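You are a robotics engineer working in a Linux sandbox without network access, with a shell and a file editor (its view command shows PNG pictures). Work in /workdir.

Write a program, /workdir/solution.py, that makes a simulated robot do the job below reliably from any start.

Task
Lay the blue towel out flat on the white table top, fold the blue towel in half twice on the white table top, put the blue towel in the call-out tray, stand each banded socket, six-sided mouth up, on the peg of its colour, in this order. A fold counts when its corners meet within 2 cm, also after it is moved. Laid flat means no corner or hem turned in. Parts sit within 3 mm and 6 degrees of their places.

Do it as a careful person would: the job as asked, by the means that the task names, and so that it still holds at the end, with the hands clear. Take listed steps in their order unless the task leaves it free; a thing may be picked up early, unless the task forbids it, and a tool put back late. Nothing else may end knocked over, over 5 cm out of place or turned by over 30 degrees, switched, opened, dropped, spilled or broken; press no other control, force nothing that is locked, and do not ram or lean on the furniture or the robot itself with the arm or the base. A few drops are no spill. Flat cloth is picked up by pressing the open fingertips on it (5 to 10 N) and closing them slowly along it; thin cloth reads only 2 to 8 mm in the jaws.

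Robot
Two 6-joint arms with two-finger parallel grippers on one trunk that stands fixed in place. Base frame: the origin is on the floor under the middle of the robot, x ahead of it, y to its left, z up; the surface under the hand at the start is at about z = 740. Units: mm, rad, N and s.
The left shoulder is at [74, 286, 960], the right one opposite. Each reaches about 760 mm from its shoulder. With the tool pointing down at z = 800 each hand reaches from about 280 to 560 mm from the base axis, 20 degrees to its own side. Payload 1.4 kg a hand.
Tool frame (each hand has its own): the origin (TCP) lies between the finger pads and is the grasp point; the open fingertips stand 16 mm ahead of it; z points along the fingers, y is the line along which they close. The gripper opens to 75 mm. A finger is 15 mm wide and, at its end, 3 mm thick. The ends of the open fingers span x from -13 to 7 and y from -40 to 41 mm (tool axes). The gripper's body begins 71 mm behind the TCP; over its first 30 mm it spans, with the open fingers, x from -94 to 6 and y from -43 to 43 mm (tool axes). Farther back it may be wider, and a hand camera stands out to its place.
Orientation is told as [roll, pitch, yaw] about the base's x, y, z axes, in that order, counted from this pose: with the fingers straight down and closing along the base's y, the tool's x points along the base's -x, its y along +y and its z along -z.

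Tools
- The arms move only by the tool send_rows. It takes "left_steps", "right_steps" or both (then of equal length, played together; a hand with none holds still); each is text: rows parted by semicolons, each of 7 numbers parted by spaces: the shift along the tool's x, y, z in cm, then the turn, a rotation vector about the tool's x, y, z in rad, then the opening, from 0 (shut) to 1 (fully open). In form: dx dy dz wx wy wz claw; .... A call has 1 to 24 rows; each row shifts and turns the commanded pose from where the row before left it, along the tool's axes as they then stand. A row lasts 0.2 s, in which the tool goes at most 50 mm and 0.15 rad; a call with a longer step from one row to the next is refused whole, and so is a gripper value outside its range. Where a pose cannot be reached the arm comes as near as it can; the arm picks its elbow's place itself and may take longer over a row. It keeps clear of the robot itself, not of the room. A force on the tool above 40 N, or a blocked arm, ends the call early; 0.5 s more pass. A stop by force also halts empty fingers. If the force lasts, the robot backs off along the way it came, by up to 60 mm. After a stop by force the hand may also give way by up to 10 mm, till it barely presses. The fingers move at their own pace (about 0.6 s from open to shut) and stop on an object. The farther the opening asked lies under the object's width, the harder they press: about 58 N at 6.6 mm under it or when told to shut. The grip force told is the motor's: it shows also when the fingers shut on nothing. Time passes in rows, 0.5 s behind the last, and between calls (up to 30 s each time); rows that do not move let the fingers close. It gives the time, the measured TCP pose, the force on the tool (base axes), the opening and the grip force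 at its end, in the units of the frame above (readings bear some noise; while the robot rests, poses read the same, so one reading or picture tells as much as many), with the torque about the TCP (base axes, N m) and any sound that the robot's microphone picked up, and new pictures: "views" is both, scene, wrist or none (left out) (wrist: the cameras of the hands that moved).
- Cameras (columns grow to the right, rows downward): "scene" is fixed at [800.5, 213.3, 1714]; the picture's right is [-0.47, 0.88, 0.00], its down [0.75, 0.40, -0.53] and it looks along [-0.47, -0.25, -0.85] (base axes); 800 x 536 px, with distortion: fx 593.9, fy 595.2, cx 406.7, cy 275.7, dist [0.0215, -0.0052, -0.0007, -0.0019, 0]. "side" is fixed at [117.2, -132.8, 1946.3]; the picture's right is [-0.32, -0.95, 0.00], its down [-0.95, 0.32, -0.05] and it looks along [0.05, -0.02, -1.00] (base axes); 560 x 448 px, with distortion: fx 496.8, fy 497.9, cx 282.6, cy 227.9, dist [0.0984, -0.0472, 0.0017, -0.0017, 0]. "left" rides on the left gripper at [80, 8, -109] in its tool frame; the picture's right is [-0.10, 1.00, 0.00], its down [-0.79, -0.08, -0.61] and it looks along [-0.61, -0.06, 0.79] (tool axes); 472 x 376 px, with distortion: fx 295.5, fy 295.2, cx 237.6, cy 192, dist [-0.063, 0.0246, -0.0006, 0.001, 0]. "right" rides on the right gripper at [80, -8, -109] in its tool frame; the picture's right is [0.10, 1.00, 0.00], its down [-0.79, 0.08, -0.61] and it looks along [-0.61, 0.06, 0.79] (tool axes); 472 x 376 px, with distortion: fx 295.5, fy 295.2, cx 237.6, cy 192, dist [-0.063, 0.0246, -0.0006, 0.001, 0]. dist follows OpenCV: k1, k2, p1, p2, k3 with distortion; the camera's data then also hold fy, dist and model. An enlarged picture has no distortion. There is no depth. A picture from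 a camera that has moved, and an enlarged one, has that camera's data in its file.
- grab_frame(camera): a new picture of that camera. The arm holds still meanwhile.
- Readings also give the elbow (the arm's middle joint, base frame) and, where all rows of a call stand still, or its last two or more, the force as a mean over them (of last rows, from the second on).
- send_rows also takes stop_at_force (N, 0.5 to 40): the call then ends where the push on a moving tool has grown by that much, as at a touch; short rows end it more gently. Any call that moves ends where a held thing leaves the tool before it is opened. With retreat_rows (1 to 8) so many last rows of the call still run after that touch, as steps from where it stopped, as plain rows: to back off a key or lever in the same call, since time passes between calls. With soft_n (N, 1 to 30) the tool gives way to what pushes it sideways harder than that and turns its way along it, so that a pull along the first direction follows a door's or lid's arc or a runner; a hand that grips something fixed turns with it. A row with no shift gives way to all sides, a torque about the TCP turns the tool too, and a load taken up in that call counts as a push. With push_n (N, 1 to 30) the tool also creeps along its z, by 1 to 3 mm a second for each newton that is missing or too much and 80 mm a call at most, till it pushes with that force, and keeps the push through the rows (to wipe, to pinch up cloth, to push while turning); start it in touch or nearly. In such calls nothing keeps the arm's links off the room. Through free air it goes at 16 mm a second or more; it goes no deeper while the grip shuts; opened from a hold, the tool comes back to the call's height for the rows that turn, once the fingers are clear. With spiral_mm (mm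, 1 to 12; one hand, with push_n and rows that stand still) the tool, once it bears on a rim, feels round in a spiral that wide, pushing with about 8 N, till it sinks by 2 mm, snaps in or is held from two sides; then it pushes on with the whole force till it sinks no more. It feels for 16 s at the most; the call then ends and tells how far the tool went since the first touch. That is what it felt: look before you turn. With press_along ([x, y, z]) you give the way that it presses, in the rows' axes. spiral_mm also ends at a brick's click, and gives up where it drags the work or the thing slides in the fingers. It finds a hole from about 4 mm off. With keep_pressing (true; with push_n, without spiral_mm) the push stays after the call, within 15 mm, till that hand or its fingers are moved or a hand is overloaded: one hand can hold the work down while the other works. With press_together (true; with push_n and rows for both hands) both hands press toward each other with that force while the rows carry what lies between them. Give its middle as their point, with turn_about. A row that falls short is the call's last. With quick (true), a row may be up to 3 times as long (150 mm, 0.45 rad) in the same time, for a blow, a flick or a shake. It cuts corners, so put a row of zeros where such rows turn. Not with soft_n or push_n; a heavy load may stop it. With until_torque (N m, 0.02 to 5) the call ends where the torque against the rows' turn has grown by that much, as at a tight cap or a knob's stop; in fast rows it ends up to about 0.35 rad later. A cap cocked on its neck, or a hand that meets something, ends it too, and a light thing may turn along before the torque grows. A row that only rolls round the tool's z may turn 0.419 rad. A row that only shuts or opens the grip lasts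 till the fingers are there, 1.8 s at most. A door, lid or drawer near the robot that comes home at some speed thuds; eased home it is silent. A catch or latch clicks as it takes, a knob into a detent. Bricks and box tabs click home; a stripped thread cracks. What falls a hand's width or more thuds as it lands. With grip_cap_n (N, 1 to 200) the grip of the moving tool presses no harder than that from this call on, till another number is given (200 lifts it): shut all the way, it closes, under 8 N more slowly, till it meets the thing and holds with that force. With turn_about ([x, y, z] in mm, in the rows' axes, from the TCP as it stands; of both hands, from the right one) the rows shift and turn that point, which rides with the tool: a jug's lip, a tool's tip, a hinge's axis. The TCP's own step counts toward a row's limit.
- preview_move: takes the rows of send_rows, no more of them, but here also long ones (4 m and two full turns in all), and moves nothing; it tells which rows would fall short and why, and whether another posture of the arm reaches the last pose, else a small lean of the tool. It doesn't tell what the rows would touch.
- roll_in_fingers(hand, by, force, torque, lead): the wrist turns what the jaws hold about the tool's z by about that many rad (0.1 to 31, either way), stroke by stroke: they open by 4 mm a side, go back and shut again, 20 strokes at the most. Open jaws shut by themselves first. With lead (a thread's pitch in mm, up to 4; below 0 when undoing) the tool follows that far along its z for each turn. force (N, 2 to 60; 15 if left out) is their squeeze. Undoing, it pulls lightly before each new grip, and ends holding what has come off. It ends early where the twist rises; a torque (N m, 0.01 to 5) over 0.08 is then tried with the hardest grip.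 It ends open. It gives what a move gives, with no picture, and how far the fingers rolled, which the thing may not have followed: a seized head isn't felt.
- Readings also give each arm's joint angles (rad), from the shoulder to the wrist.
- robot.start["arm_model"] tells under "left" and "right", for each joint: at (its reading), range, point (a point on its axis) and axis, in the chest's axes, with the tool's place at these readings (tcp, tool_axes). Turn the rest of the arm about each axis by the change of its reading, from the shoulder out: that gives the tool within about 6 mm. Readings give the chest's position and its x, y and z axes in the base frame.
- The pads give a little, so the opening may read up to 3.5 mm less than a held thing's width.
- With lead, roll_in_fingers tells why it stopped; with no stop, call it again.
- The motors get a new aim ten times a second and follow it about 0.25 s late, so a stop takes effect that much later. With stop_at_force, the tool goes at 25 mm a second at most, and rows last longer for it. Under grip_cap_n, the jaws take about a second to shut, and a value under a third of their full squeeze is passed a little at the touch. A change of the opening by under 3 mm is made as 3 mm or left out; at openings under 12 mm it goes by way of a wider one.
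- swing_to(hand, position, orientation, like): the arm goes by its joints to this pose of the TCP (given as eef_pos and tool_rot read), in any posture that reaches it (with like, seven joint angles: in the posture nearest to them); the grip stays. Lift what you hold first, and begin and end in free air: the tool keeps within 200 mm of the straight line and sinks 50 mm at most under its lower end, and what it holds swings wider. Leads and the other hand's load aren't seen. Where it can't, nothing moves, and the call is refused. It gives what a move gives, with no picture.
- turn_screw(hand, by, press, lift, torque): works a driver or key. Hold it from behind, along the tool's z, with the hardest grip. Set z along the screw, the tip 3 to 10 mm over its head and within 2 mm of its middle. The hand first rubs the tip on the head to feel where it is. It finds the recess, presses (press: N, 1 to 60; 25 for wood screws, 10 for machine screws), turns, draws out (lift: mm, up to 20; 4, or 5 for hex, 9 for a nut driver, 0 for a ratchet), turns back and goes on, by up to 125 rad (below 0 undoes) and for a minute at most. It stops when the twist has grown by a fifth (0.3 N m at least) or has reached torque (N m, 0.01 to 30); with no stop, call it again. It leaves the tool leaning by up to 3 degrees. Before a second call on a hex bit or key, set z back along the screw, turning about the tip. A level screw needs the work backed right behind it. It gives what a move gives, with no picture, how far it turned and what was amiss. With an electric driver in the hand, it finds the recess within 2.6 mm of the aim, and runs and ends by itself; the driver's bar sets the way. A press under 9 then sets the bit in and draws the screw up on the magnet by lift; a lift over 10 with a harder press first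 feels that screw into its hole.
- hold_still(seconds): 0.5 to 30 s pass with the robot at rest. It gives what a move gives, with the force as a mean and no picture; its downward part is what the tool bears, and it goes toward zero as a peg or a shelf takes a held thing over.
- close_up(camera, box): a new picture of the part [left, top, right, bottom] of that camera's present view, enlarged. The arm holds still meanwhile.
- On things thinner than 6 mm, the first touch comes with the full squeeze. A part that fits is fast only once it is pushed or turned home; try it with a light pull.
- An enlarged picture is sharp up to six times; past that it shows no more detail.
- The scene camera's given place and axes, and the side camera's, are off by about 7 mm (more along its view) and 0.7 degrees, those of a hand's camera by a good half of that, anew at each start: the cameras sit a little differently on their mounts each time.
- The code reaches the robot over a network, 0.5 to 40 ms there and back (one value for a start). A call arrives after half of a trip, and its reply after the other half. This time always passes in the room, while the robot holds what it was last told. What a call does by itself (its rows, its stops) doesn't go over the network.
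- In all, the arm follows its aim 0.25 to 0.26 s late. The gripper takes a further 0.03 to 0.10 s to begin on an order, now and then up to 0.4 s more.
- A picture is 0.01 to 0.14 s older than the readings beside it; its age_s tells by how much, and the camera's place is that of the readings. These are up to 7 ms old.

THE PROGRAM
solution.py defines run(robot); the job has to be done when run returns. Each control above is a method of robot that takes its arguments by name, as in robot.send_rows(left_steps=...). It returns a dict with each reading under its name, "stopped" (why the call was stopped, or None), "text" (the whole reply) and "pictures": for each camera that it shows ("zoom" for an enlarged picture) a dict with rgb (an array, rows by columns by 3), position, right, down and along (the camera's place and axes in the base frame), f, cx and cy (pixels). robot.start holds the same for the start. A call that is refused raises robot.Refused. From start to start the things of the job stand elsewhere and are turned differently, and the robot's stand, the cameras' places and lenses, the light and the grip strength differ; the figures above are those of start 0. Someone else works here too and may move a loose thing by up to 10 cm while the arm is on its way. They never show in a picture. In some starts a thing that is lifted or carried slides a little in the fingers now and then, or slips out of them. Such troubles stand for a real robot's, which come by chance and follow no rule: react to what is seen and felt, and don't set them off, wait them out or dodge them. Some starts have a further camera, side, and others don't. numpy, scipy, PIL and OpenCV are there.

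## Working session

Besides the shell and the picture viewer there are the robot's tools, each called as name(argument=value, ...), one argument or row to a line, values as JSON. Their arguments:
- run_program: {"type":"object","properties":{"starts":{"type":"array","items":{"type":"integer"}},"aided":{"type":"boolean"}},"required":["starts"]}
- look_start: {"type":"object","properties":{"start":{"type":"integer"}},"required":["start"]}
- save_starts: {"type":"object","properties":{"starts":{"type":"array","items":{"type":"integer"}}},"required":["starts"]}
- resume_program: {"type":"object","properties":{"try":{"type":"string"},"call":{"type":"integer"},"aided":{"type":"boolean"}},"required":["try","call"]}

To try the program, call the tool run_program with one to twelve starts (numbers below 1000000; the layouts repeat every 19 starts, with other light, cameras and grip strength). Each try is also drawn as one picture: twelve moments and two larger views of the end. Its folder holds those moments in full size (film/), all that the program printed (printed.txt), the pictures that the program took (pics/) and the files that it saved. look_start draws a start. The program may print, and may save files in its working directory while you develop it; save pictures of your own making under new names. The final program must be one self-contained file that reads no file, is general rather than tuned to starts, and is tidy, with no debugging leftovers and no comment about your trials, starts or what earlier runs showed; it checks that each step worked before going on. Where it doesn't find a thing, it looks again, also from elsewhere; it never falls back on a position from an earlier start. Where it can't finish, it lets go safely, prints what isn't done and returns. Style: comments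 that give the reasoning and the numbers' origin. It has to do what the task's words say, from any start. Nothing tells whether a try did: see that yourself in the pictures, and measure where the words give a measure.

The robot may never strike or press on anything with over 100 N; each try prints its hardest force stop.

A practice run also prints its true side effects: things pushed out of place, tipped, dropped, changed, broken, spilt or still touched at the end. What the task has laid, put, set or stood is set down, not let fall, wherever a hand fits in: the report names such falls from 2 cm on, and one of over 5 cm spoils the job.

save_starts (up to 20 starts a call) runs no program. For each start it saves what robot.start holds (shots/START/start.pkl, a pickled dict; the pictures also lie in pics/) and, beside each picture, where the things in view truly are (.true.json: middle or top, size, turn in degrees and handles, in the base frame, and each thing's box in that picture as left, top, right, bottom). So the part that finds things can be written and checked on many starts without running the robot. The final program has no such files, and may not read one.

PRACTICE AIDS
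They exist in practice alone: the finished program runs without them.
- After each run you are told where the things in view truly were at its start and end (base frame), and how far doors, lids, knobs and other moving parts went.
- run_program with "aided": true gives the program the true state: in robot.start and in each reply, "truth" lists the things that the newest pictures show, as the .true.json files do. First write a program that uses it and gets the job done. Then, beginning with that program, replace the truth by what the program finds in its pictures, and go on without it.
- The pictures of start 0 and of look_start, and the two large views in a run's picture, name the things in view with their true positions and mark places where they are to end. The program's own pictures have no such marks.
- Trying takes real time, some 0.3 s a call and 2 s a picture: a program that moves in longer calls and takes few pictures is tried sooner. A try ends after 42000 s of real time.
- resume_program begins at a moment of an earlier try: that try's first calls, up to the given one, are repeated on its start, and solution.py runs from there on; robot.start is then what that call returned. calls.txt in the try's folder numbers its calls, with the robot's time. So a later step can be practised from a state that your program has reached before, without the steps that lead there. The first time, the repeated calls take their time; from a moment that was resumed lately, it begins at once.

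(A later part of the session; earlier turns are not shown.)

```bash
cd /workdir && ls && wc -l src/*.py
```

```text
build.sh
dev
pics
runs
shots
solution.py
src
start0
tmp
   152 src/10_geometry.py
    80 src/20_view.py
   246 src/30_rig.py
   268 src/40_rail.py
    78 src/45_table.py
   179 src/50_outline.py
   203 src/60_towel.py
   253 src/62_lay.py
   180 src/64_fold.py
   202 src/70_sight.py
   283 src/72_sockets.py
   210 src/74_handle.py
    61 src/80_job.py
  2395 total
```

```bash
cd /workdir && cat src/10_geometry.py src/20_view.py
```

```text
from itertools import product

import cv2
import numpy as np
from scipy import ndimage
from scipy.optimize import least_squares, linear_sum_assignment
from scipy.spatial.transform import Rotation

HANDS = ('left', 'right')
UP = np.array([0.0, 0.0, 1.0])
TABLE_Z = 740.0  # given in the task


# ----------------------------------------------------------------------------------------------
# Geometry and the arms' kinematics
# ----------------------------------------------------------------------------------------------

def rot(v):
    """Rotation matrix of a rotation vector."""
    return cv2.Rodrigues(np.asarray(v, float))[0]


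def rotvec(R):
    return Rotation.from_matrix(R).as_rotvec()


def unit(v):
    v = np.asarray(v, float)
    return v / max(np.linalg.norm(v), 1e-9)


def dist(a, b):
    """Distance on the table, heights left aside."""
    return np.hypot(*np.moveaxis(np.asarray(a, float)[..., :2] - np.asarray(b, float)[..., :2], -1, 0))


def at_height(p, z):
    p = np.asarray(p, float)
    return np.concatenate([p[..., :2], np.broadcast_to(np.asarray(z, float)[..., None], p.shape[:-1] + (1,))], -1)


def heading(v):
    return np.arctan2(v[1], v[0])


def toward(angle):
    return np.array([np.cos(angle), np.sin(angle), 0.0])


def wrap(angle):
    return (angle + np.pi) % (2 * np.pi) - np.pi


FINGERS_DOWN = np.diag([-1.0, 1.0, -1.0])


def aim(yaw, lean=0.0):
    """Tool axes with the fingers leaning from straight down toward `yaw`; the jaws close level."""
    return rot([0, 0, yaw]) @ rot([0, -lean, 0]) @ FINGERS_DOWN


def trailing(R, forward, angle):
    """Tool axes tilted so that the fingers point back against the way that the hand goes."""
    return rot(np.cross(UP, forward) * angle) @ R


# Link lengths and joint ranges as robot.start["arm_model"] gives them. The joints are taken as
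# base turn, shoulder, elbow, wrist pitch, wrist yaw and roll.
SHOULDER = {'left': np.array([60.0, 300.0, 960.0]), 'right': np.array([60.0, -300.0, 960.0])}
SHOULDER_OUT, UPPER_ARM, FOREARM, FOREARM_BEND, WRIST = 20.0, 264.0, 252.24, 0.2402, 74.0
WRIST_TO_TCP = np.array([43.6, 0.0, 166.5])
# The elbow is kept 0.25 rad from straight, which costs 4 mm of reach: a stretched arm cannot tell forces.
JOINT_LOW = np.array([-2.58, -1.535, FOREARM_BEND + 0.25, -1.535, -1.535, -2.059])
JOINT_HIGH = np.array([2.58, 2.059, 3.054, 1.535, 1.535, 2.059])


def chain(hand, q):
    """Places of shoulder, elbow, wrist pitch, wrist yaw and TCP, and the tool's axes."""
    R = rot([0, 0, q[0]])
    points = [SHOULDER[hand] + R[:, 0] * SHOULDER_OUT]
    for length, pitch in ((UPPER_ARM, q[1]), (FOREARM, q[1] + q[2] - FOREARM_BEND), (WRIST, q[1] + q[2] + q[3])):
        points.append(points[-1] + length * (np.sin(pitch) * R[:, 0] + np.cos(pitch) * UP))
    R = R @ rot([0, q[1] + q[2] + q[3], 0]) @ rot([-q[4], 0, 0]) @ rot([0, 0, q[5]])
    return np.array(points + [points[-1] + R @ WRIST_TO_TCP]), R


def joints_for(hand, p, R):
    """Closed-form inverse of chain(), elbow up. Out of reach, the elbow comes out past its stop."""
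    w = p - R @ WRIST_TO_TCP - SHOULDER[hand]
    turn = heading(w)
    out, side, z = toward(turn), toward(turn + np.pi / 2), R[:, 2]
    pitch = np.arctan2(z @ out, z[2]) % (2 * np.pi)
    r, h = w @ out - SHOULDER_OUT - WRIST * np.sin(pitch), w[2] - WRIST * np.cos(pitch)
    c = (r * r + h * h - UPPER_ARM ** 2 - FOREARM ** 2) / (2 * UPPER_ARM * FOREARM)
    bend = np.arccos(max(c, -1.0)) if c <= 1 else 1 - c
    shoulder = np.arctan2(r, h) - np.arctan2(FOREARM * np.sin(bend), UPPER_ARM + FOREARM * np.cos(bend))
    x0 = out * np.cos(pitch) - UP * np.sin(pitch)
    return np.array([turn, shoulder, bend + FOREARM_BEND, pitch - shoulder - bend - FOREARM_BEND,
                     np.arcsin(np.clip(z @ side, -1, 1)), np.arctan2(R[:, 0] @ np.cross(z, x0), R[:, 0] @ x0)])


class Arm:
    """Converts between what the motors read and where the hand truly is.

    The task says that the two differ by millimetres and 2 to 6 degrees. That is modelled by a zero
    error of each joint, sag of the three pitch joints in step with the hand's lever about them,
    a shift of the whole arm and an error of the camera's mount. `error` holds these 18 numbers.
    """
    SPREAD = np.r_[0.02, 0.02, 0.02, 0.05, 0.05, 0.05,  # joint zeros, rad
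                   0.02, 0.02, 0.02,                    # sag, rad per metre of lever
                   2.0, 2.0, 2.0,                       # shift, mm
                   3.0, 3.0, 4.0, 0.006, 0.006, 0.006]  # mount: "a good half" of 7 mm and 0.7 degrees
    USUAL = np.r_[np.zeros(6), 0.02, 0.02, 0.02, np.zeros(9)]

    def __init__(self, hand, start):
        self.hand = hand
        self.error = self.USUAL.copy()
        p, R = self.read(start)
        view = View(start['pictures'][hand])
        self.mount = R.T @ (view.p - p), R.T @ view.R

    def read(self, reply):
        return (np.array(reply[self.hand + '_eef_pos'], float),
                Rotation.from_euler('xyz', reply[self.hand + '_tool_rot']).as_matrix() @ FINGERS_DOWN)

    def joint_error(self, q, error):
        points, _ = chain(self.hand, q)
        levers = (points[4] - points[:3]) @ toward(q[0]) / 1000
        return error[:6] + np.r_[0, error[6:9] * levers, 0, 0]

    def true_pose(self, q, error=None):
        error = self.error if error is None else error
        points, R = chain(self.hand, q + self.joint_error(q, error))
        return points[4] + error[9:12], R

    def motor_joints(self, p, R):
        q = joints_for(self.hand, p - self.error[9:12], R)
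        return q - self.joint_error(q - self.error[:6], self.error)

    def room(self, p, R):
        """How far (rad) the nearest joint stays from its stop; below zero the pose is out of reach."""
        q = self.motor_joints(p, R)
        return min((q - JOINT_LOW).min(), (JOINT_HIGH - q).min())

    def camera_in_tool(self, error=None):
        error = self.error if error is None else error
        return self.mount[0] + error[12:15], rot(error[15:18]) @ self.mount[1]

    def camera_pose(self, q, error=None):
        p, R = self.true_pose(q, error)
        place, axes = self.camera_in_tool(error)
        return p + R @ place, R @ axes


# ----------------------------------------------------------------------------------------------
# Pictures
# ----------------------------------------------------------------------------------------------

class View:
    """A picture with its lens and its camera's pose (the reported one, unless another is given)."""

    def __init__(self, picture, p=None, R=None):
        self.picture = picture
        self.rgb = picture['rgb']
        self.size = np.array(self.rgb.shape[1::-1])
        self.focal = np.array([picture['f'], picture.get('fy', picture['f'])])
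        self.centre = np.array([picture['cx'], picture['cy']])
        self.lens = np.asarray(picture.get('dist', np.zeros(5)), float)
        if R is None:
            p = np.array(picture['position'], float)
            R = Rotation.from_matrix(np.stack([picture[k] for k in ('right', 'down', 'along')], 1)).as_matrix()
        self.p, self.R = p, R

    def moved(self, step, about):
        """The same picture as if taken from a pose shifted by step[:3] and turned by step[3:]."""
        Q = rot(step[3:])
        return View(self.picture, about + Q @ (self.p - about) + step[:3], Q @ self.R)

    def pixels(self, points):
        d = (np.asarray(points, float) - self.p) @ self.R
        z = np.maximum(d[..., 2], 1.0)
        x, y = d[..., 0] / z, d[..., 1] / z
        if self.lens.any():
            k1, k2, p1, p2, _ = self.lens
            r2 = np.minimum(x * x + y * y, 1.5)  # the polynomial folds back far outside the picture
            k = 1 + k1 * r2 + k2 * r2 * r2
            x, y = x * k + 2 * p1 * x * y + p2 * (r2 + 2 * x * x), y * k + p1 * (r2 + 2 * y * y) + 2 * p2 * x * y
        return np.stack([x, y], -1) * self.focal + self.centre

    def shows(self, points, border=0):
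        uv = self.pixels(points)
        return ((uv >= border) & (uv <= self.size - 1 - border)).all(-1)

    def rays(self, pixels):
        xy = (np.asarray(pixels, float) - self.centre) / self.focal
        if self.lens.any():
            xy = cv2.undistortPoints(xy.reshape(-1, 1, 2), np.eye(3), self.lens).reshape(xy.shape)
        return np.concatenate([xy, np.ones_like(xy[..., :1])], -1) @ self.R.T

    def on_level(self, pixels, z):
        """Where the pixels' rays meet the level plane at height z."""
        d = self.rays(pixels)
        return self.p + d * ((z - self.p[2]) / np.minimum(d[..., 2], -1e-3))[..., None]

    def sample(self, points, image=None):
        """The image's values (colours, unless another image is given) at points; NaN outside."""
        uv = self.pixels(points).astype(np.float32)
        count = uv.size // 2
        grid = np.pad(uv.reshape(-1, 2), ((0, 1000 - count % 1000), (0, 0))).reshape(-1, 1000, 2)  # remap wants a picture's shape
        image = np.asarray(self.rgb if image is None else image, np.float32)
        out = cv2.remap(image, grid, None, cv2.INTER_LINEAR, borderValue=(np.nan,) * 4)
        return out.reshape((-1,) + image.shape[2:])[:count].reshape(uv.shape[:-1] + image.shape[2:])


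class Plan:
    """A square grid on a level plane, for pictures resampled as seen from straight above."""

    def __init__(self, centre, half, cell):
        self.cell = cell
        self.count = int(2 * half / cell) + 1
        self.origin = np.asarray(centre, float) - [half, half, 0]

    def points(self):
        steps = np.arange(self.count) * self.cell
        x, y = np.meshgrid(steps, steps)
        return self.origin + np.stack([x, y, np.zeros_like(x)], -1)

    def place(self, cells):
        return at_height(np.asarray(cells, float) * self.cell + self.origin[:2], self.origin[2])

    def cells(self, points):
        return (np.asarray(points, float)[..., :2] - self.origin[:2]) / self.cell
```

```bash
cd /workdir && cat src/30_rig.py
```

```text
# ----------------------------------------------------------------------------------------------
# Moving and looking, in the true frame
# ----------------------------------------------------------------------------------------------

class GiveUp(Exception):
    """The job cannot be carried on; the text says why."""


FULL_OPENING = 75.0
FINGER_END = np.array([-3.0, 0.0, 16.0])  # middle of the fingers' ends in the tool frame (task)
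FINGER_APEX = np.array([[6.0, -39.3, 16.0], [6.0, 39.3, 16.0]])  # the open fingers' corners nearest the camera
ROWS_PER_CALL = 24
ROW_TURN = 0.12  # rad a row, under the 0.15 allowed
CHEST = np.array([[-130.0, -430.0, 780.0], [150.0, 430.0, 850.0]])  # the block that bears the arms, from pictures
# Points on the gripper's body (task), on the wrist behind it and on the camera's case, in the tool frame.
HAND_HULL = np.array([(x, y, z) for xs, ys, zs in (((-94, -37, 20), (-45, 0, 45), (-71, -101)), ((-85, 0), (-40, 40), (-140, -200)),
                                                   ((66, 97), (-24, 24), (-95, -125))) for x in xs for y in ys for z in zs], float)


def chest_gap(points):
    return np.linalg.norm(np.maximum(np.maximum(CHEST[0] - points, points - CHEST[1]), 0), axis=-1)


def yaw_of(R):
    return heading(np.cross(R[:, 1], UP))


def hull(tip, R):
    return tip + (HAND_HULL - FINGER_END) @ R.T


class Rig:
    """The robot with calibrated poses. A hand's pose is (place of the fingers' end, tool axes)."""

    def __init__(self, robot):
        self.robot = robot
        self.reply = robot.start
        self.arms = {hand: Arm(hand, robot.start) for hand in HANDS}
        self.fixed = {name: View(picture) for name, picture in robot.start['pictures'].items() if name not in HANDS}
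        self.lenses = {name: View(picture) for name, picture in robot.start['pictures'].items()}
        self.jaws = {hand: FULL_OPENING for hand in HANDS}
        self.ground = lambda points: TABLE_Z  # height of what stands under the points, once that is known

    def call(self, control, **arguments):
        reply = getattr(self.robot, control)(**arguments)
        if 'left_eef_pos' in reply:
            self.reply = reply
        return reply

    def joints(self, hand):
        return joints_for(hand, *self.arms[hand].read(self.reply))

    def pose(self, hand):
        p, R = self.arms[hand].true_pose(self.joints(hand))
        return p + R @ FINGER_END, R

    def tip(self, hand):
        return self.pose(hand)[0]

    def axes(self, hand):
        return self.pose(hand)[1]

    def opening(self, hand):
        return self.reply[hand + '_opening']

    def joints_at(self, hand, tip, R):
        return self.arms[hand].motor_joints(tip - R @ FINGER_END, R)

    def room(self, hand, tip, R):
        """How freely the hand takes the pose: rad to a joint's stop, with 100 mm to chest or table counted as 1."""
        points = hull(tip, R)
        mast = dist(tip - 257 * R[:, 2], [0, 0]) - 130  # the wrist must stay off the post between the shoulders
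        shoulder = dist(points[points[:, 2] < 1050], SHOULDER[hand]).min(initial=200) - 75  # and the hand off its arm's foot
        gap = min(chest_gap(np.vstack([points, tip])).min() - 5, (points[:, 2] - self.ground(points)).min(), mast, shoulder)
        return min(self.arms[hand].room(tip - R @ FINGER_END, R), gap / 100)

    def body(self, hand, tip, R):
        """Points all along the arm and round the hand."""
        points, _ = chain(hand, self.joints_at(hand, tip, R))
        return np.vstack([np.linspace(a, b, 5) for a, b in zip(points, points[1:])] + [hull(tip, R)])

    def arm_gap(self, poses):
        """Between the two arms. Under some 45 mm the robot holds them back, and does not tell."""
        left, right = (self.body(hand, *(poses.get(hand) or self.pose(hand))) for hand in HANDS)
        return np.linalg.norm(left[:, None] - right, axis=-1).min()

    def leg(self, hand, begin, end, count):
        """Motor joints along a straight line, or along an even joint move if the line leaves the reach."""
        (p0, R0), (p1, R1) = begin, end
        parts = np.arange(1, count + 1) / count
        turn = rotvec(R0.T @ R1)
        line = np.array([self.joints_at(hand, p0 + s * (p1 - p0), R0 @ rot(s * turn)) for s in parts])
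        first = self.joints_at(hand, p0, R0)
        jumps = np.abs(np.diff(np.vstack([first, line]), axis=0)).max()
        if (line > JOINT_LOW).all() and (line < JOINT_HIGH).all() and jumps < 0.5:
            return line
        return first + parts[:, None] * (np.clip(line[-1], JOINT_LOW + 0.02, JOINT_HIGH - 0.02) - first)

    def move(self, paths, speed=200.0, rest=0, **options):
        """Leads the hands through their poses together, at `speed` mm a second at most.

        Each move starts from the measured pose, so what the soft joints fell short of before is
        made good. Returns the last reply; its "stopped" tells if the move ended early.
        """
        paths = {hand: [self.pose(hand)] + [self.within_reach(hand, *pose, margin=0.0) for pose in path] for hand, path in paths.items()}
        poses = {hand: [self.arms[hand].read(self.reply)] for hand in paths}
        scale = 3 if options.get('quick') else 1
        for k in range(1, max(map(len, paths.values()))):
            ends = {hand: (path[min(k - 1, len(path) - 1)], path[min(k, len(path) - 1)]) for hand, path in paths.items()}
            count, over = 1, max(max(np.linalg.norm(b[0] - a[0]) / (0.2 * speed),
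                                     np.linalg.norm(rotvec(a[1].T @ b[1])) / ROW_TURN / scale) for a, b in ends.values())
            while True:
                count = max(1, int(np.ceil(count * over)))
                legs = {hand: [(points[4], R) for points, R in (chain(hand, q) for q in self.leg(hand, *ends[hand], count))]
                        for hand in paths}
                over = max(max(np.linalg.norm(b[0] - a[0]) / 49, np.linalg.norm(rotvec(a[1].T @ b[1])) / 0.147) / scale
                           for hand in paths for a, b in zip(poses[hand][-1:] + legs[hand], legs[hand]))
                if over <= 1:
                    break
            for hand in paths:
                poses[hand] += legs[hand]
        rows = {hand: [np.r_[a[1].T @ (b[0] - a[0]) / 10, rotvec(a[1].T @ b[1]), self.jaws[hand] / FULL_OPENING]
                       for a, b in zip(chain_, chain_[1:] + chain_[-1:] * rest)] for hand, chain_ in poses.items()}
        return self.send(rows, **options)

    def send(self, rows, **options):
        count = len(next(iter(rows.values())))
        for first in range(0, count, ROWS_PER_CALL):
            steps = {hand + '_steps': ';'.join(' '.join('%.5f' % v for v in row) for row in part[first:first + ROWS_PER_CALL])
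                     for hand, part in rows.items()}
            reply = self.call('send_rows', **steps, **options)
            if reply['stopped']:
                break
        return reply

    def go(self, hand, tip, R=None, **options):
        return self.move({hand: [(np.asarray(tip, float), self.axes(hand) if R is None else R)]}, **options)

    def shift(self, hands, by, **options):
        hands = [hands] if isinstance(hands, str) else hands
        return self.move({hand: [(self.tip(hand) + by, self.axes(hand))] for hand in hands}, **options)

    def set_jaws(self, hands, openings, **options):
        """One row for each opening (mm) while the hands stand still."""
        hands = [hands] if isinstance(hands, str) else hands
        self.jaws.update({hand: openings[-1] for hand in hands})
        return self.send({hand: [np.r_[np.zeros(6), o / FULL_OPENING] for o in openings] for hand in hands}, **options)

    def camera_pose(self, name):
        if name in HANDS:
            return self.arms[name].camera_pose(self.joints(name))
        return self.fixed[name].p, self.fixed[name].R

    def look(self, name):
        picture = self.call('grab_frame', camera=name)['pictures'][name]
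        return View(picture, *self.camera_pose(name))

    def outlook(self, name):
        """The camera's present pose and lens, without taking a picture."""
        return View(self.lenses[name].picture, *self.camera_pose(name))

    def look_at(self, name, points):
        """An enlarged picture that just holds the points, as far as the camera covers them."""
        whole = self.outlook(name)
        uv = np.clip(whole.pixels(points).reshape(-1, 2), 0, whole.size)
        share = np.clip((np.ptp(uv, axis=0) / whole.size).max(), 1 / 6, 1)  # sharp up to six times (task)
        half = share * whole.size / 2
        middle = np.clip((uv.min(0) + uv.max(0)) / 2, half, whole.size - half)
        box = [int(v) for v in np.r_[middle - half, middle + half]]
        picture = self.call('close_up', camera=name, box=box)['pictures']['zoom']
        return View(picture, *self.camera_pose(name))

    def parked(self, hand):
        """Swung out to its own side, a hand hides nothing of the table from the fixed cameras."""
        yaw = 1.6 if hand == 'left' else -1.6
        return at_height(SHOULDER[hand] + 260 * toward(yaw), 950), aim(yaw)

    def park(self, hands=HANDS):
        """Parks the hands together, and one by one if they stop each other."""
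        for group in [hands] + [[hand] for hand in hands] * 2:
            away = [hand for hand in group if np.linalg.norm(self.tip(hand) - self.parked(hand)[0]) > 30]
            if away:
                self.jaws.update({hand: FULL_OPENING for hand in away})
                self.move({hand: self.way_to(hand, *self.parked(hand)) for hand in away}, speed=240)

    def way_to(self, hand, tip, R, over=TABLE_Z + 130):
        """Poses that rise, travel and sink. The default height clears even the crumpled towel.

        The travel keeps on an arc round the shoulder, as a straight line could cut the chest.
        """
        now, R0 = self.pose(hand)
        way = []
        if now[2] < over - 15:
            way.append(self.within_reach(hand, at_height(now, over), R0))
        a, b = now - SHOULDER[hand], tip - SHOULDER[hand]
        if abs(wrap(heading(b) - heading(a))) > 0.9:
            q = (self.joints_at(hand, *(way[-1] if way else (now, R0)))
                 + self.joints_at(hand, *self.within_reach(hand, at_height(tip, max(over, tip[2])), R))) / 2
            p, middle = self.arms[hand].true_pose(q)
            p = p + middle @ FINGER_END
            way.append(self.within_reach(hand, at_height(p, max(p[2], over)), middle))
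        if tip[2] < over - 15:
            way.append(self.within_reach(hand, at_height(tip, over), R))
        return way + [(tip, R)]

    def within_reach(self, hand, tip, R, margin=0.08):
        """The pose itself, or one with the fingers leaning outward, then raised, then drawn in, as little as needed."""
        outward = unit(at_height(tip - SHOULDER[hand], 0))
        for short in (0, 25, 50, 100):
            for rise in range(0, 100, 12):
                for lean in np.arange(0, 1.5, 0.05):
                    pose = tip + rise * UP - short * outward, rot(np.cross(outward, UP) * lean) @ R
                    if self.room(hand, *pose) > margin:
                        return pose
        return tip, R

    def reached(self, hand, tip):
        return np.linalg.norm(self.tip(hand) - tip) < 15  # the soft joints rest up to a centimetre off (task)

    def clear_of_fingers(self, hand, view, points):
        """Which points the hand's camera sees past its open fingers."""
        place, axes = self.arms[hand].camera_in_tool()
        sight = (points - view.p) @ view.R @ axes.T
        # Where the sight lines pass the fingers' face that is turned to the camera.
        _, y, z = np.moveaxis(place + sight * ((FINGER_APEX[0, 0] - place[0]) / np.minimum(sight[..., :1], -1e-3)), -1, 0)
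        return view.shows(points) & ((z > 24) | ((np.abs(y) < 32) & (z > -30)))

    def carry_poses(self, hand, points, yaw):
        """Poses through the points with one yaw, as near to the wanted one as the arm allows."""
        best = (np.inf, None)
        for turn in sorted(np.arange(-3.0, 3.1, 0.2), key=abs):
            poses = [self.within_reach(hand, point, aim(yaw + turn)) for point in points]
            miss = max(np.linalg.norm(pose[0] - point) + 1000 * (self.room(hand, *pose) < 0.05) for pose, point in zip(poses, points))
            best = min(best, (miss + 25 * abs(turn), poses), key=lambda choice: choice[0])
            if best[0] <= 25 * abs(turn) + 5:
                break
        return best[1]

    def least_lean(self, hand, points, yaw):
        """The least lean with which level jaws reach all the points, or None."""
        for lean in list(np.arange(0, 0.85, 0.05)) + [-0.1, -0.2, -0.3]:
            if all(self.room(hand, point, aim(yaw, lean)) > 0.06 for point in points):
                return lean
        return None
```

```bash
cd /workdir && cat src/70_sight.py
```

```text
# ----------------------------------------------------------------------------------------------
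# Finding sockets in pictures
# ----------------------------------------------------------------------------------------------

# Measures (mm) and the bands' hues (degrees) are from close-ups, in the order of COLOURS.
HALF_LENGTH, BAND_BORDERS = 15.0, (-5.8, 6.6)  # the nearer border shows the band's thickness too
RADII = np.array([8.5, 8.5, 8.5, 9.0, 9.5, 10.5, 11.5, 12.0, 13.5])
MOUTHS = np.array([8.0, 10, 11, 12, 13, 14, 16, 17, 19])  # across the flats, as the tray's strip tells
HUES = (2, 222, 138, 51, 272, 18, None, None, 328)
DRIVE = 9.5  # across the square hole in the foot
BARE = 0.03  # more clutter than this is not bare table


def rows_unit(v):
    return v / np.maximum(np.linalg.norm(v, axis=-1, keepdims=True), 1e-9)


def arc(radius, along, angles):
    """Points and tangents of an arc round a socket, in its axes (front, side, along)."""
    c, s = np.cos(angles), np.sin(angles)
    return np.stack([radius * c, radius * s, 0 * c + along, -s, c, 0 * c], 1)


def socket_outline(k):
    """The edges that a socket shows, six points to each: both sides, the halves of the near end's rim,
    the hole, the far end and the band's borders."""
    front, ring = np.linspace(-1.1, 1.1, 6), np.linspace(0, 2 * np.pi, 12, endpoint=False)
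    sides = [(0, way * RADII[k], along, 0, 0, 1) for way in (-1, 1) for along in np.linspace(-12.5, 12.5, 6)]
    return np.vstack([sides, arc(RADII[k], HALF_LENGTH, ring), arc(0.53 * MOUTHS[k], HALF_LENGTH, ring[::2] + 0.4)]
                     + [arc(RADII[k], along, front) for along in (-HALF_LENGTH, *BAND_BORDERS)])


class Sight:
    """A view made ready for matching outlines near a place.

    Bare steel shows anything from black to white, so only the edges' directions are matched, not their sign.
    """
    BLURS = (1.3, 0.6, 0.3)  # mm, for the search and for two steps of refining

    def __init__(self, view, place):
        self.view = view
        scale = view.focal[0] / np.linalg.norm(place - view.p)
        light = np.sqrt(view.rgb.astype(np.float32))
        self.fields = []
        for blur in self.BLURS:
            sigma = max(blur * scale, 0.7)
            smooth = cv2.GaussianBlur(light, (0, 0), sigma) - cv2.GaussianBlur(light, (0, 0), 4 * sigma)  # soft shadows drop out
            dx, dy = (cv2.Sobel(smooth, -1, *order, scale=sigma / 8) for order in ((1, 0), (0, 1)))
            strongest = cv2.dilate((dx * dx + dy * dy).sum(-1), np.ones((2 * int(2 * sigma) + 1,) * 2, np.uint8))
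            # The doubled angle of each edge, as long as the edge is strong beside its neighbours and the grain.
            self.fields.append(np.dstack([(dy * dy - dx * dx).sum(-1), -2 * (dx * dy).sum(-1)]) / (strongest[..., None] + (0.06 + 0.12 / sigma) ** 2))
        self.busy = cv2.blur(np.linalg.norm(self.fields[0], axis=-1), (int(25 * scale),) * 2)
        self.rgb = np.maximum(np.exp(balanced(view, max(0.4 * scale, 0.7))) - 6, 0)
        self.white = np.percentile(self.rgb.mean(-1), 75)  # the table, or whatever is as light

    def follows(self, points, tangents, level):
        """Up to 1 for each point: how well an edge runs through it along its tangent."""
        du, dv = np.moveaxis(rows_unit(self.view.pixels(points + 0.5 * tangents) - self.view.pixels(points)), -1, 0)
        field = np.nan_to_num(self.view.sample(points, self.fields[level]))
        return field[..., 0] * (du * du - dv * dv) + field[..., 1] * 2 * du * dv

    def frames(self, centres, axes):
        """Rows (front, side, along) of sockets: the end that the camera sees is the far one along the last."""
        to_camera = rows_unit(self.view.p - centres)
        axes = axes * np.where((axes * to_camera).sum(-1, keepdims=True) < 0, -1, 1)
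        side = rows_unit(np.cross(axes, to_camera))
        return np.stack([np.cross(side, axes), side, axes], -2)

    def band_likeness(self, k, points):
        rgb = np.nan_to_num(self.view.sample(points, self.rgb), nan=110.0)
        hue, saturation, value = np.moveaxis(cv2.cvtColor(rgb, cv2.COLOR_RGB2HSV), -1, 0)
        if HUES[k] is not None:
            return np.exp(-(wrap(np.radians(hue - HUES[k])) / 0.3) ** 2) * np.clip(saturation / 0.16 - 0.9, 0, 1)
        shade = value / self.white
        if COLOURS[k] == 'white':
            return np.clip((shade - 0.45) / 0.25, 0, 1) * np.clip(3 - saturation / 0.1, 0, 1)
        return np.clip((0.55 - shade) / 0.2, 0, 1) * np.clip(3 - saturation / 0.2, 0, 1)

    def band(self, k, centres, frames):
        """How well the colours fit. Seen end on, the band neither counts for nor against.

        An empty peg on its disc has edges much like a socket's, but colour where the steel should be.
        """
        spots = np.vstack([arc(RADII[k], along, np.linspace(-1, 1, 4)) for along in (-2.5, 2.5)])[:, :3]
        shown = np.clip(((frames[:, 0] * rows_unit(self.view.p - centres)).sum(-1) - 0.1) / 0.25, 0, 1)
        likeness = np.sort(self.band_likeness(k, centres[:, None] + spots @ frames))[:, 3:]  # a glint or a finger may cover some
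        fit = shown * likeness.mean(-1) + (1 - shown) * 0.5
        steel = arc(RADII[k] - 1.3, HALF_LENGTH, np.arange(6.0))[:, :3]
        return fit if HUES[k] is None else fit * (1 - self.band_likeness(k, centres[:, None] + steel @ frames).mean(-1))

    def score(self, k, centres, axes, level, shown=1.0):
        """The mean of roots keeps one strong edge, such as the tray's, from making up for the others."""
        outline, frames = socket_outline(k), self.frames(centres, axes)
        edges = self.follows(centres[:, None] + outline[:, :3] @ frames, outline[:, 3:] @ frames, level).reshape(-1, 8, 6).mean(-1)
        weights = np.ones_like(edges) * shown
        weights[:, 2:5] *= np.clip(2 * (frames[:, 2] * rows_unit(self.view.p - centres)).sum(-1, keepdims=True), [0.4, 0.4, 0], 1)
        mean = np.average(np.sqrt(np.maximum(edges + 0.05, 0)), -1, weights) ** 2
        return mean * (0.25 + 0.75 * self.band(k, centres, frames))

    def passes(self, points, others):
        """How closely the sight line to each point passes any of the others on its way."""
        lines, others = points - self.view.p, np.reshape(others, (-1, 3)) - self.view.p
        parts = np.clip(others @ lines.T / (lines * lines).sum(1), 0, 1)
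        return np.linalg.norm(others[:, None] - parts[..., None] * lines, axis=-1).min(0, initial=np.inf)

    def refine(self, k, centre, axis, spread, tilt, others=(), helpers=()):
        """Score, centre and axis of the best fit near a guess that is good to `spread` (a matrix, mm) and `tilt` (rad).

        Edges that sockets at the places `others` hide count less.
        `helpers` are further sights that have a say.
        """
        frame, sights = self.frames(centre, axis), []
        for sight in (self, *helpers):
            gaps = sight.passes(centre + socket_outline(k)[:, :3] @ sight.frames(centre, axis), others)
            sights.append((sight, 0.05 + (gaps > 15).reshape(8, 6).mean(1) ** 2))

        def pose(x):
            return centre + x[..., :3] @ spread, rows_unit(axis + x[..., 3:] @ frame[:2] * tilt)

        def scores(x, level):
            return [sight.score(k, *pose(x), level, shown) for sight, shown in sights]

        best = climb(lambda x, level: sum(scores(x, level)), 5)
        return (np.max(scores(best[None], 1)), *pose(best))

    def clutter(self, points):
        """The share of edges round the points, 0.1 or more at a socket; NaN outside the picture."""
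        return self.view.sample(points, self.busy)

    def search(self, k, beds, axes, count, others=()):
        """The best few fits of a socket that rests on one of the points `beds` along one of the axes."""
        found = []
        for axis in axes:
            centres = beds + UP * resting_height(k, axis)
            centres = centres[self.clutter(centres) > BARE]
            if len(centres):
                centres = centres[self.band(k, centres, self.frames(centres, axis)) > 0.35]
                scores = self.score(k, centres, axis, 0) if len(centres) else np.zeros(0)
                found += [(scores[i], centres[i], axis) for i in np.argsort(-scores)[:60]]
        best = []
        for _, centre, axis in sorted(found, key=lambda fit: -fit[0]):
            if len(best) < count and all(dist(centre, c) > 8 or abs(axis @ a) < 0.8 for c, a in best):
                best.append((centre, axis))
        return [self.refine(k, centre, axis, np.diag([2, 2, 0.3 if upright(axis) else 2]), 0.02 if upright(axis) else 0.15, others)
                for centre, axis in best]

    def mouth_evidence(self, k, centre, axis):
        """Above zero if the axis points to the six-sided end, below if to the square hole; zero if no end shows well."""
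        frame, fits = self.frames(centre, axis), []
        for sides, across in ((6, MOUTHS[k]), (4, DRIVE)):
            normals = np.linspace(0, 2 * np.pi, 24 * sides, endpoint=False)
            flats = arc(across / 2, HALF_LENGTH, normals).reshape(sides, 24, 1, 6).transpose(1, 0, 2, 3)
            points = flats[..., :3] + flats[..., 3:] * np.linspace(-0.7, 0.7, 5)[:, None] * across / 2 * np.tan(np.pi / sides)
            tangents = np.broadcast_to(flats[..., 3:], points.shape)
            fits.append(self.follows(centre + points.reshape(24, -1, 3) @ frame, tangents.reshape(24, -1, 3) @ frame, 2).mean(-1).max())
        facing = frame[2] @ unit(self.view.p - centre - HALF_LENGTH * frame[2])
        print('  hex %.2f square %.2f facing %.2f' % (*fits, facing))
        return (fits[0] - fits[1]) * np.sign(frame[2] @ axis) * (facing > 0.35)

    def fit_rail(self, rail, near, reach):
        """Score and pose (shift, turn) of the rail as its discs within `reach` of a point show it."""
        points, normals, _ = rail_outline()
        points, tangents = rail.place(points) - near, np.cross(UP, normals @ rail.R.T)
        shown = (dist(points, [0, 0]) < reach) & self.view.shows(points + near, 5)
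        points, tangents, spread = points[shown], tangents[shown], np.array([4.0, 4.0, 3.0, 0.015])

        def score(x, level):
            x = x * spread
            return self.follows(near + x[:, None, :3] + points + x[:, 3:, None] * np.cross(UP, points), tangents, level).mean(-1)

        if shown.sum() < 20:
            return 0.0, np.zeros(3), 0.0
        best = climb(score, 4)
        return score(best[None], 1)[0], best[:3] * spread[:3], best[3] * spread[3]

    def agree_with(self, rail, near, reach):
        """Corrects the camera's pose so that it shows the rail where that is known to be. Returns the
        shift that this takes out, or None if the rail is not there."""
        score, shift, turn = self.fit_rail(rail, near, reach)
        print('  rail %.2f' % score, fmt(shift, 1))
        if score < 0.2:
            return None
        self.view = self.view.moved(np.r_[-shift, 0, 0, -turn], near + shift)
        return shift


def resting_height(k, axis):
    """Of a socket's middle over what it rests on."""
    return HALF_LENGTH * abs(axis[2]) + RADII[k] * np.hypot(*axis[:2])


def climb(score, count):
    """Cross-entropy search for the top of a score, from blurred to sharp. The unknowns are scaled to their spread."""
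    draws = np.random.default_rng(0).standard_normal((12, 300, count))
    mean, spread = np.zeros(count), np.eye(count)
    for step, draw in enumerate(draws):
        tried = mean + draw @ spread.T
        elite = tried[np.argsort(0.004 * (tried * tried).sum(1) - score(tried, step // 4))[:30]]
        mean, spread = elite.mean(0), np.linalg.cholesky(1.5 * np.cov(elite.T) + 1e-6 * np.eye(count))
    return mean
```

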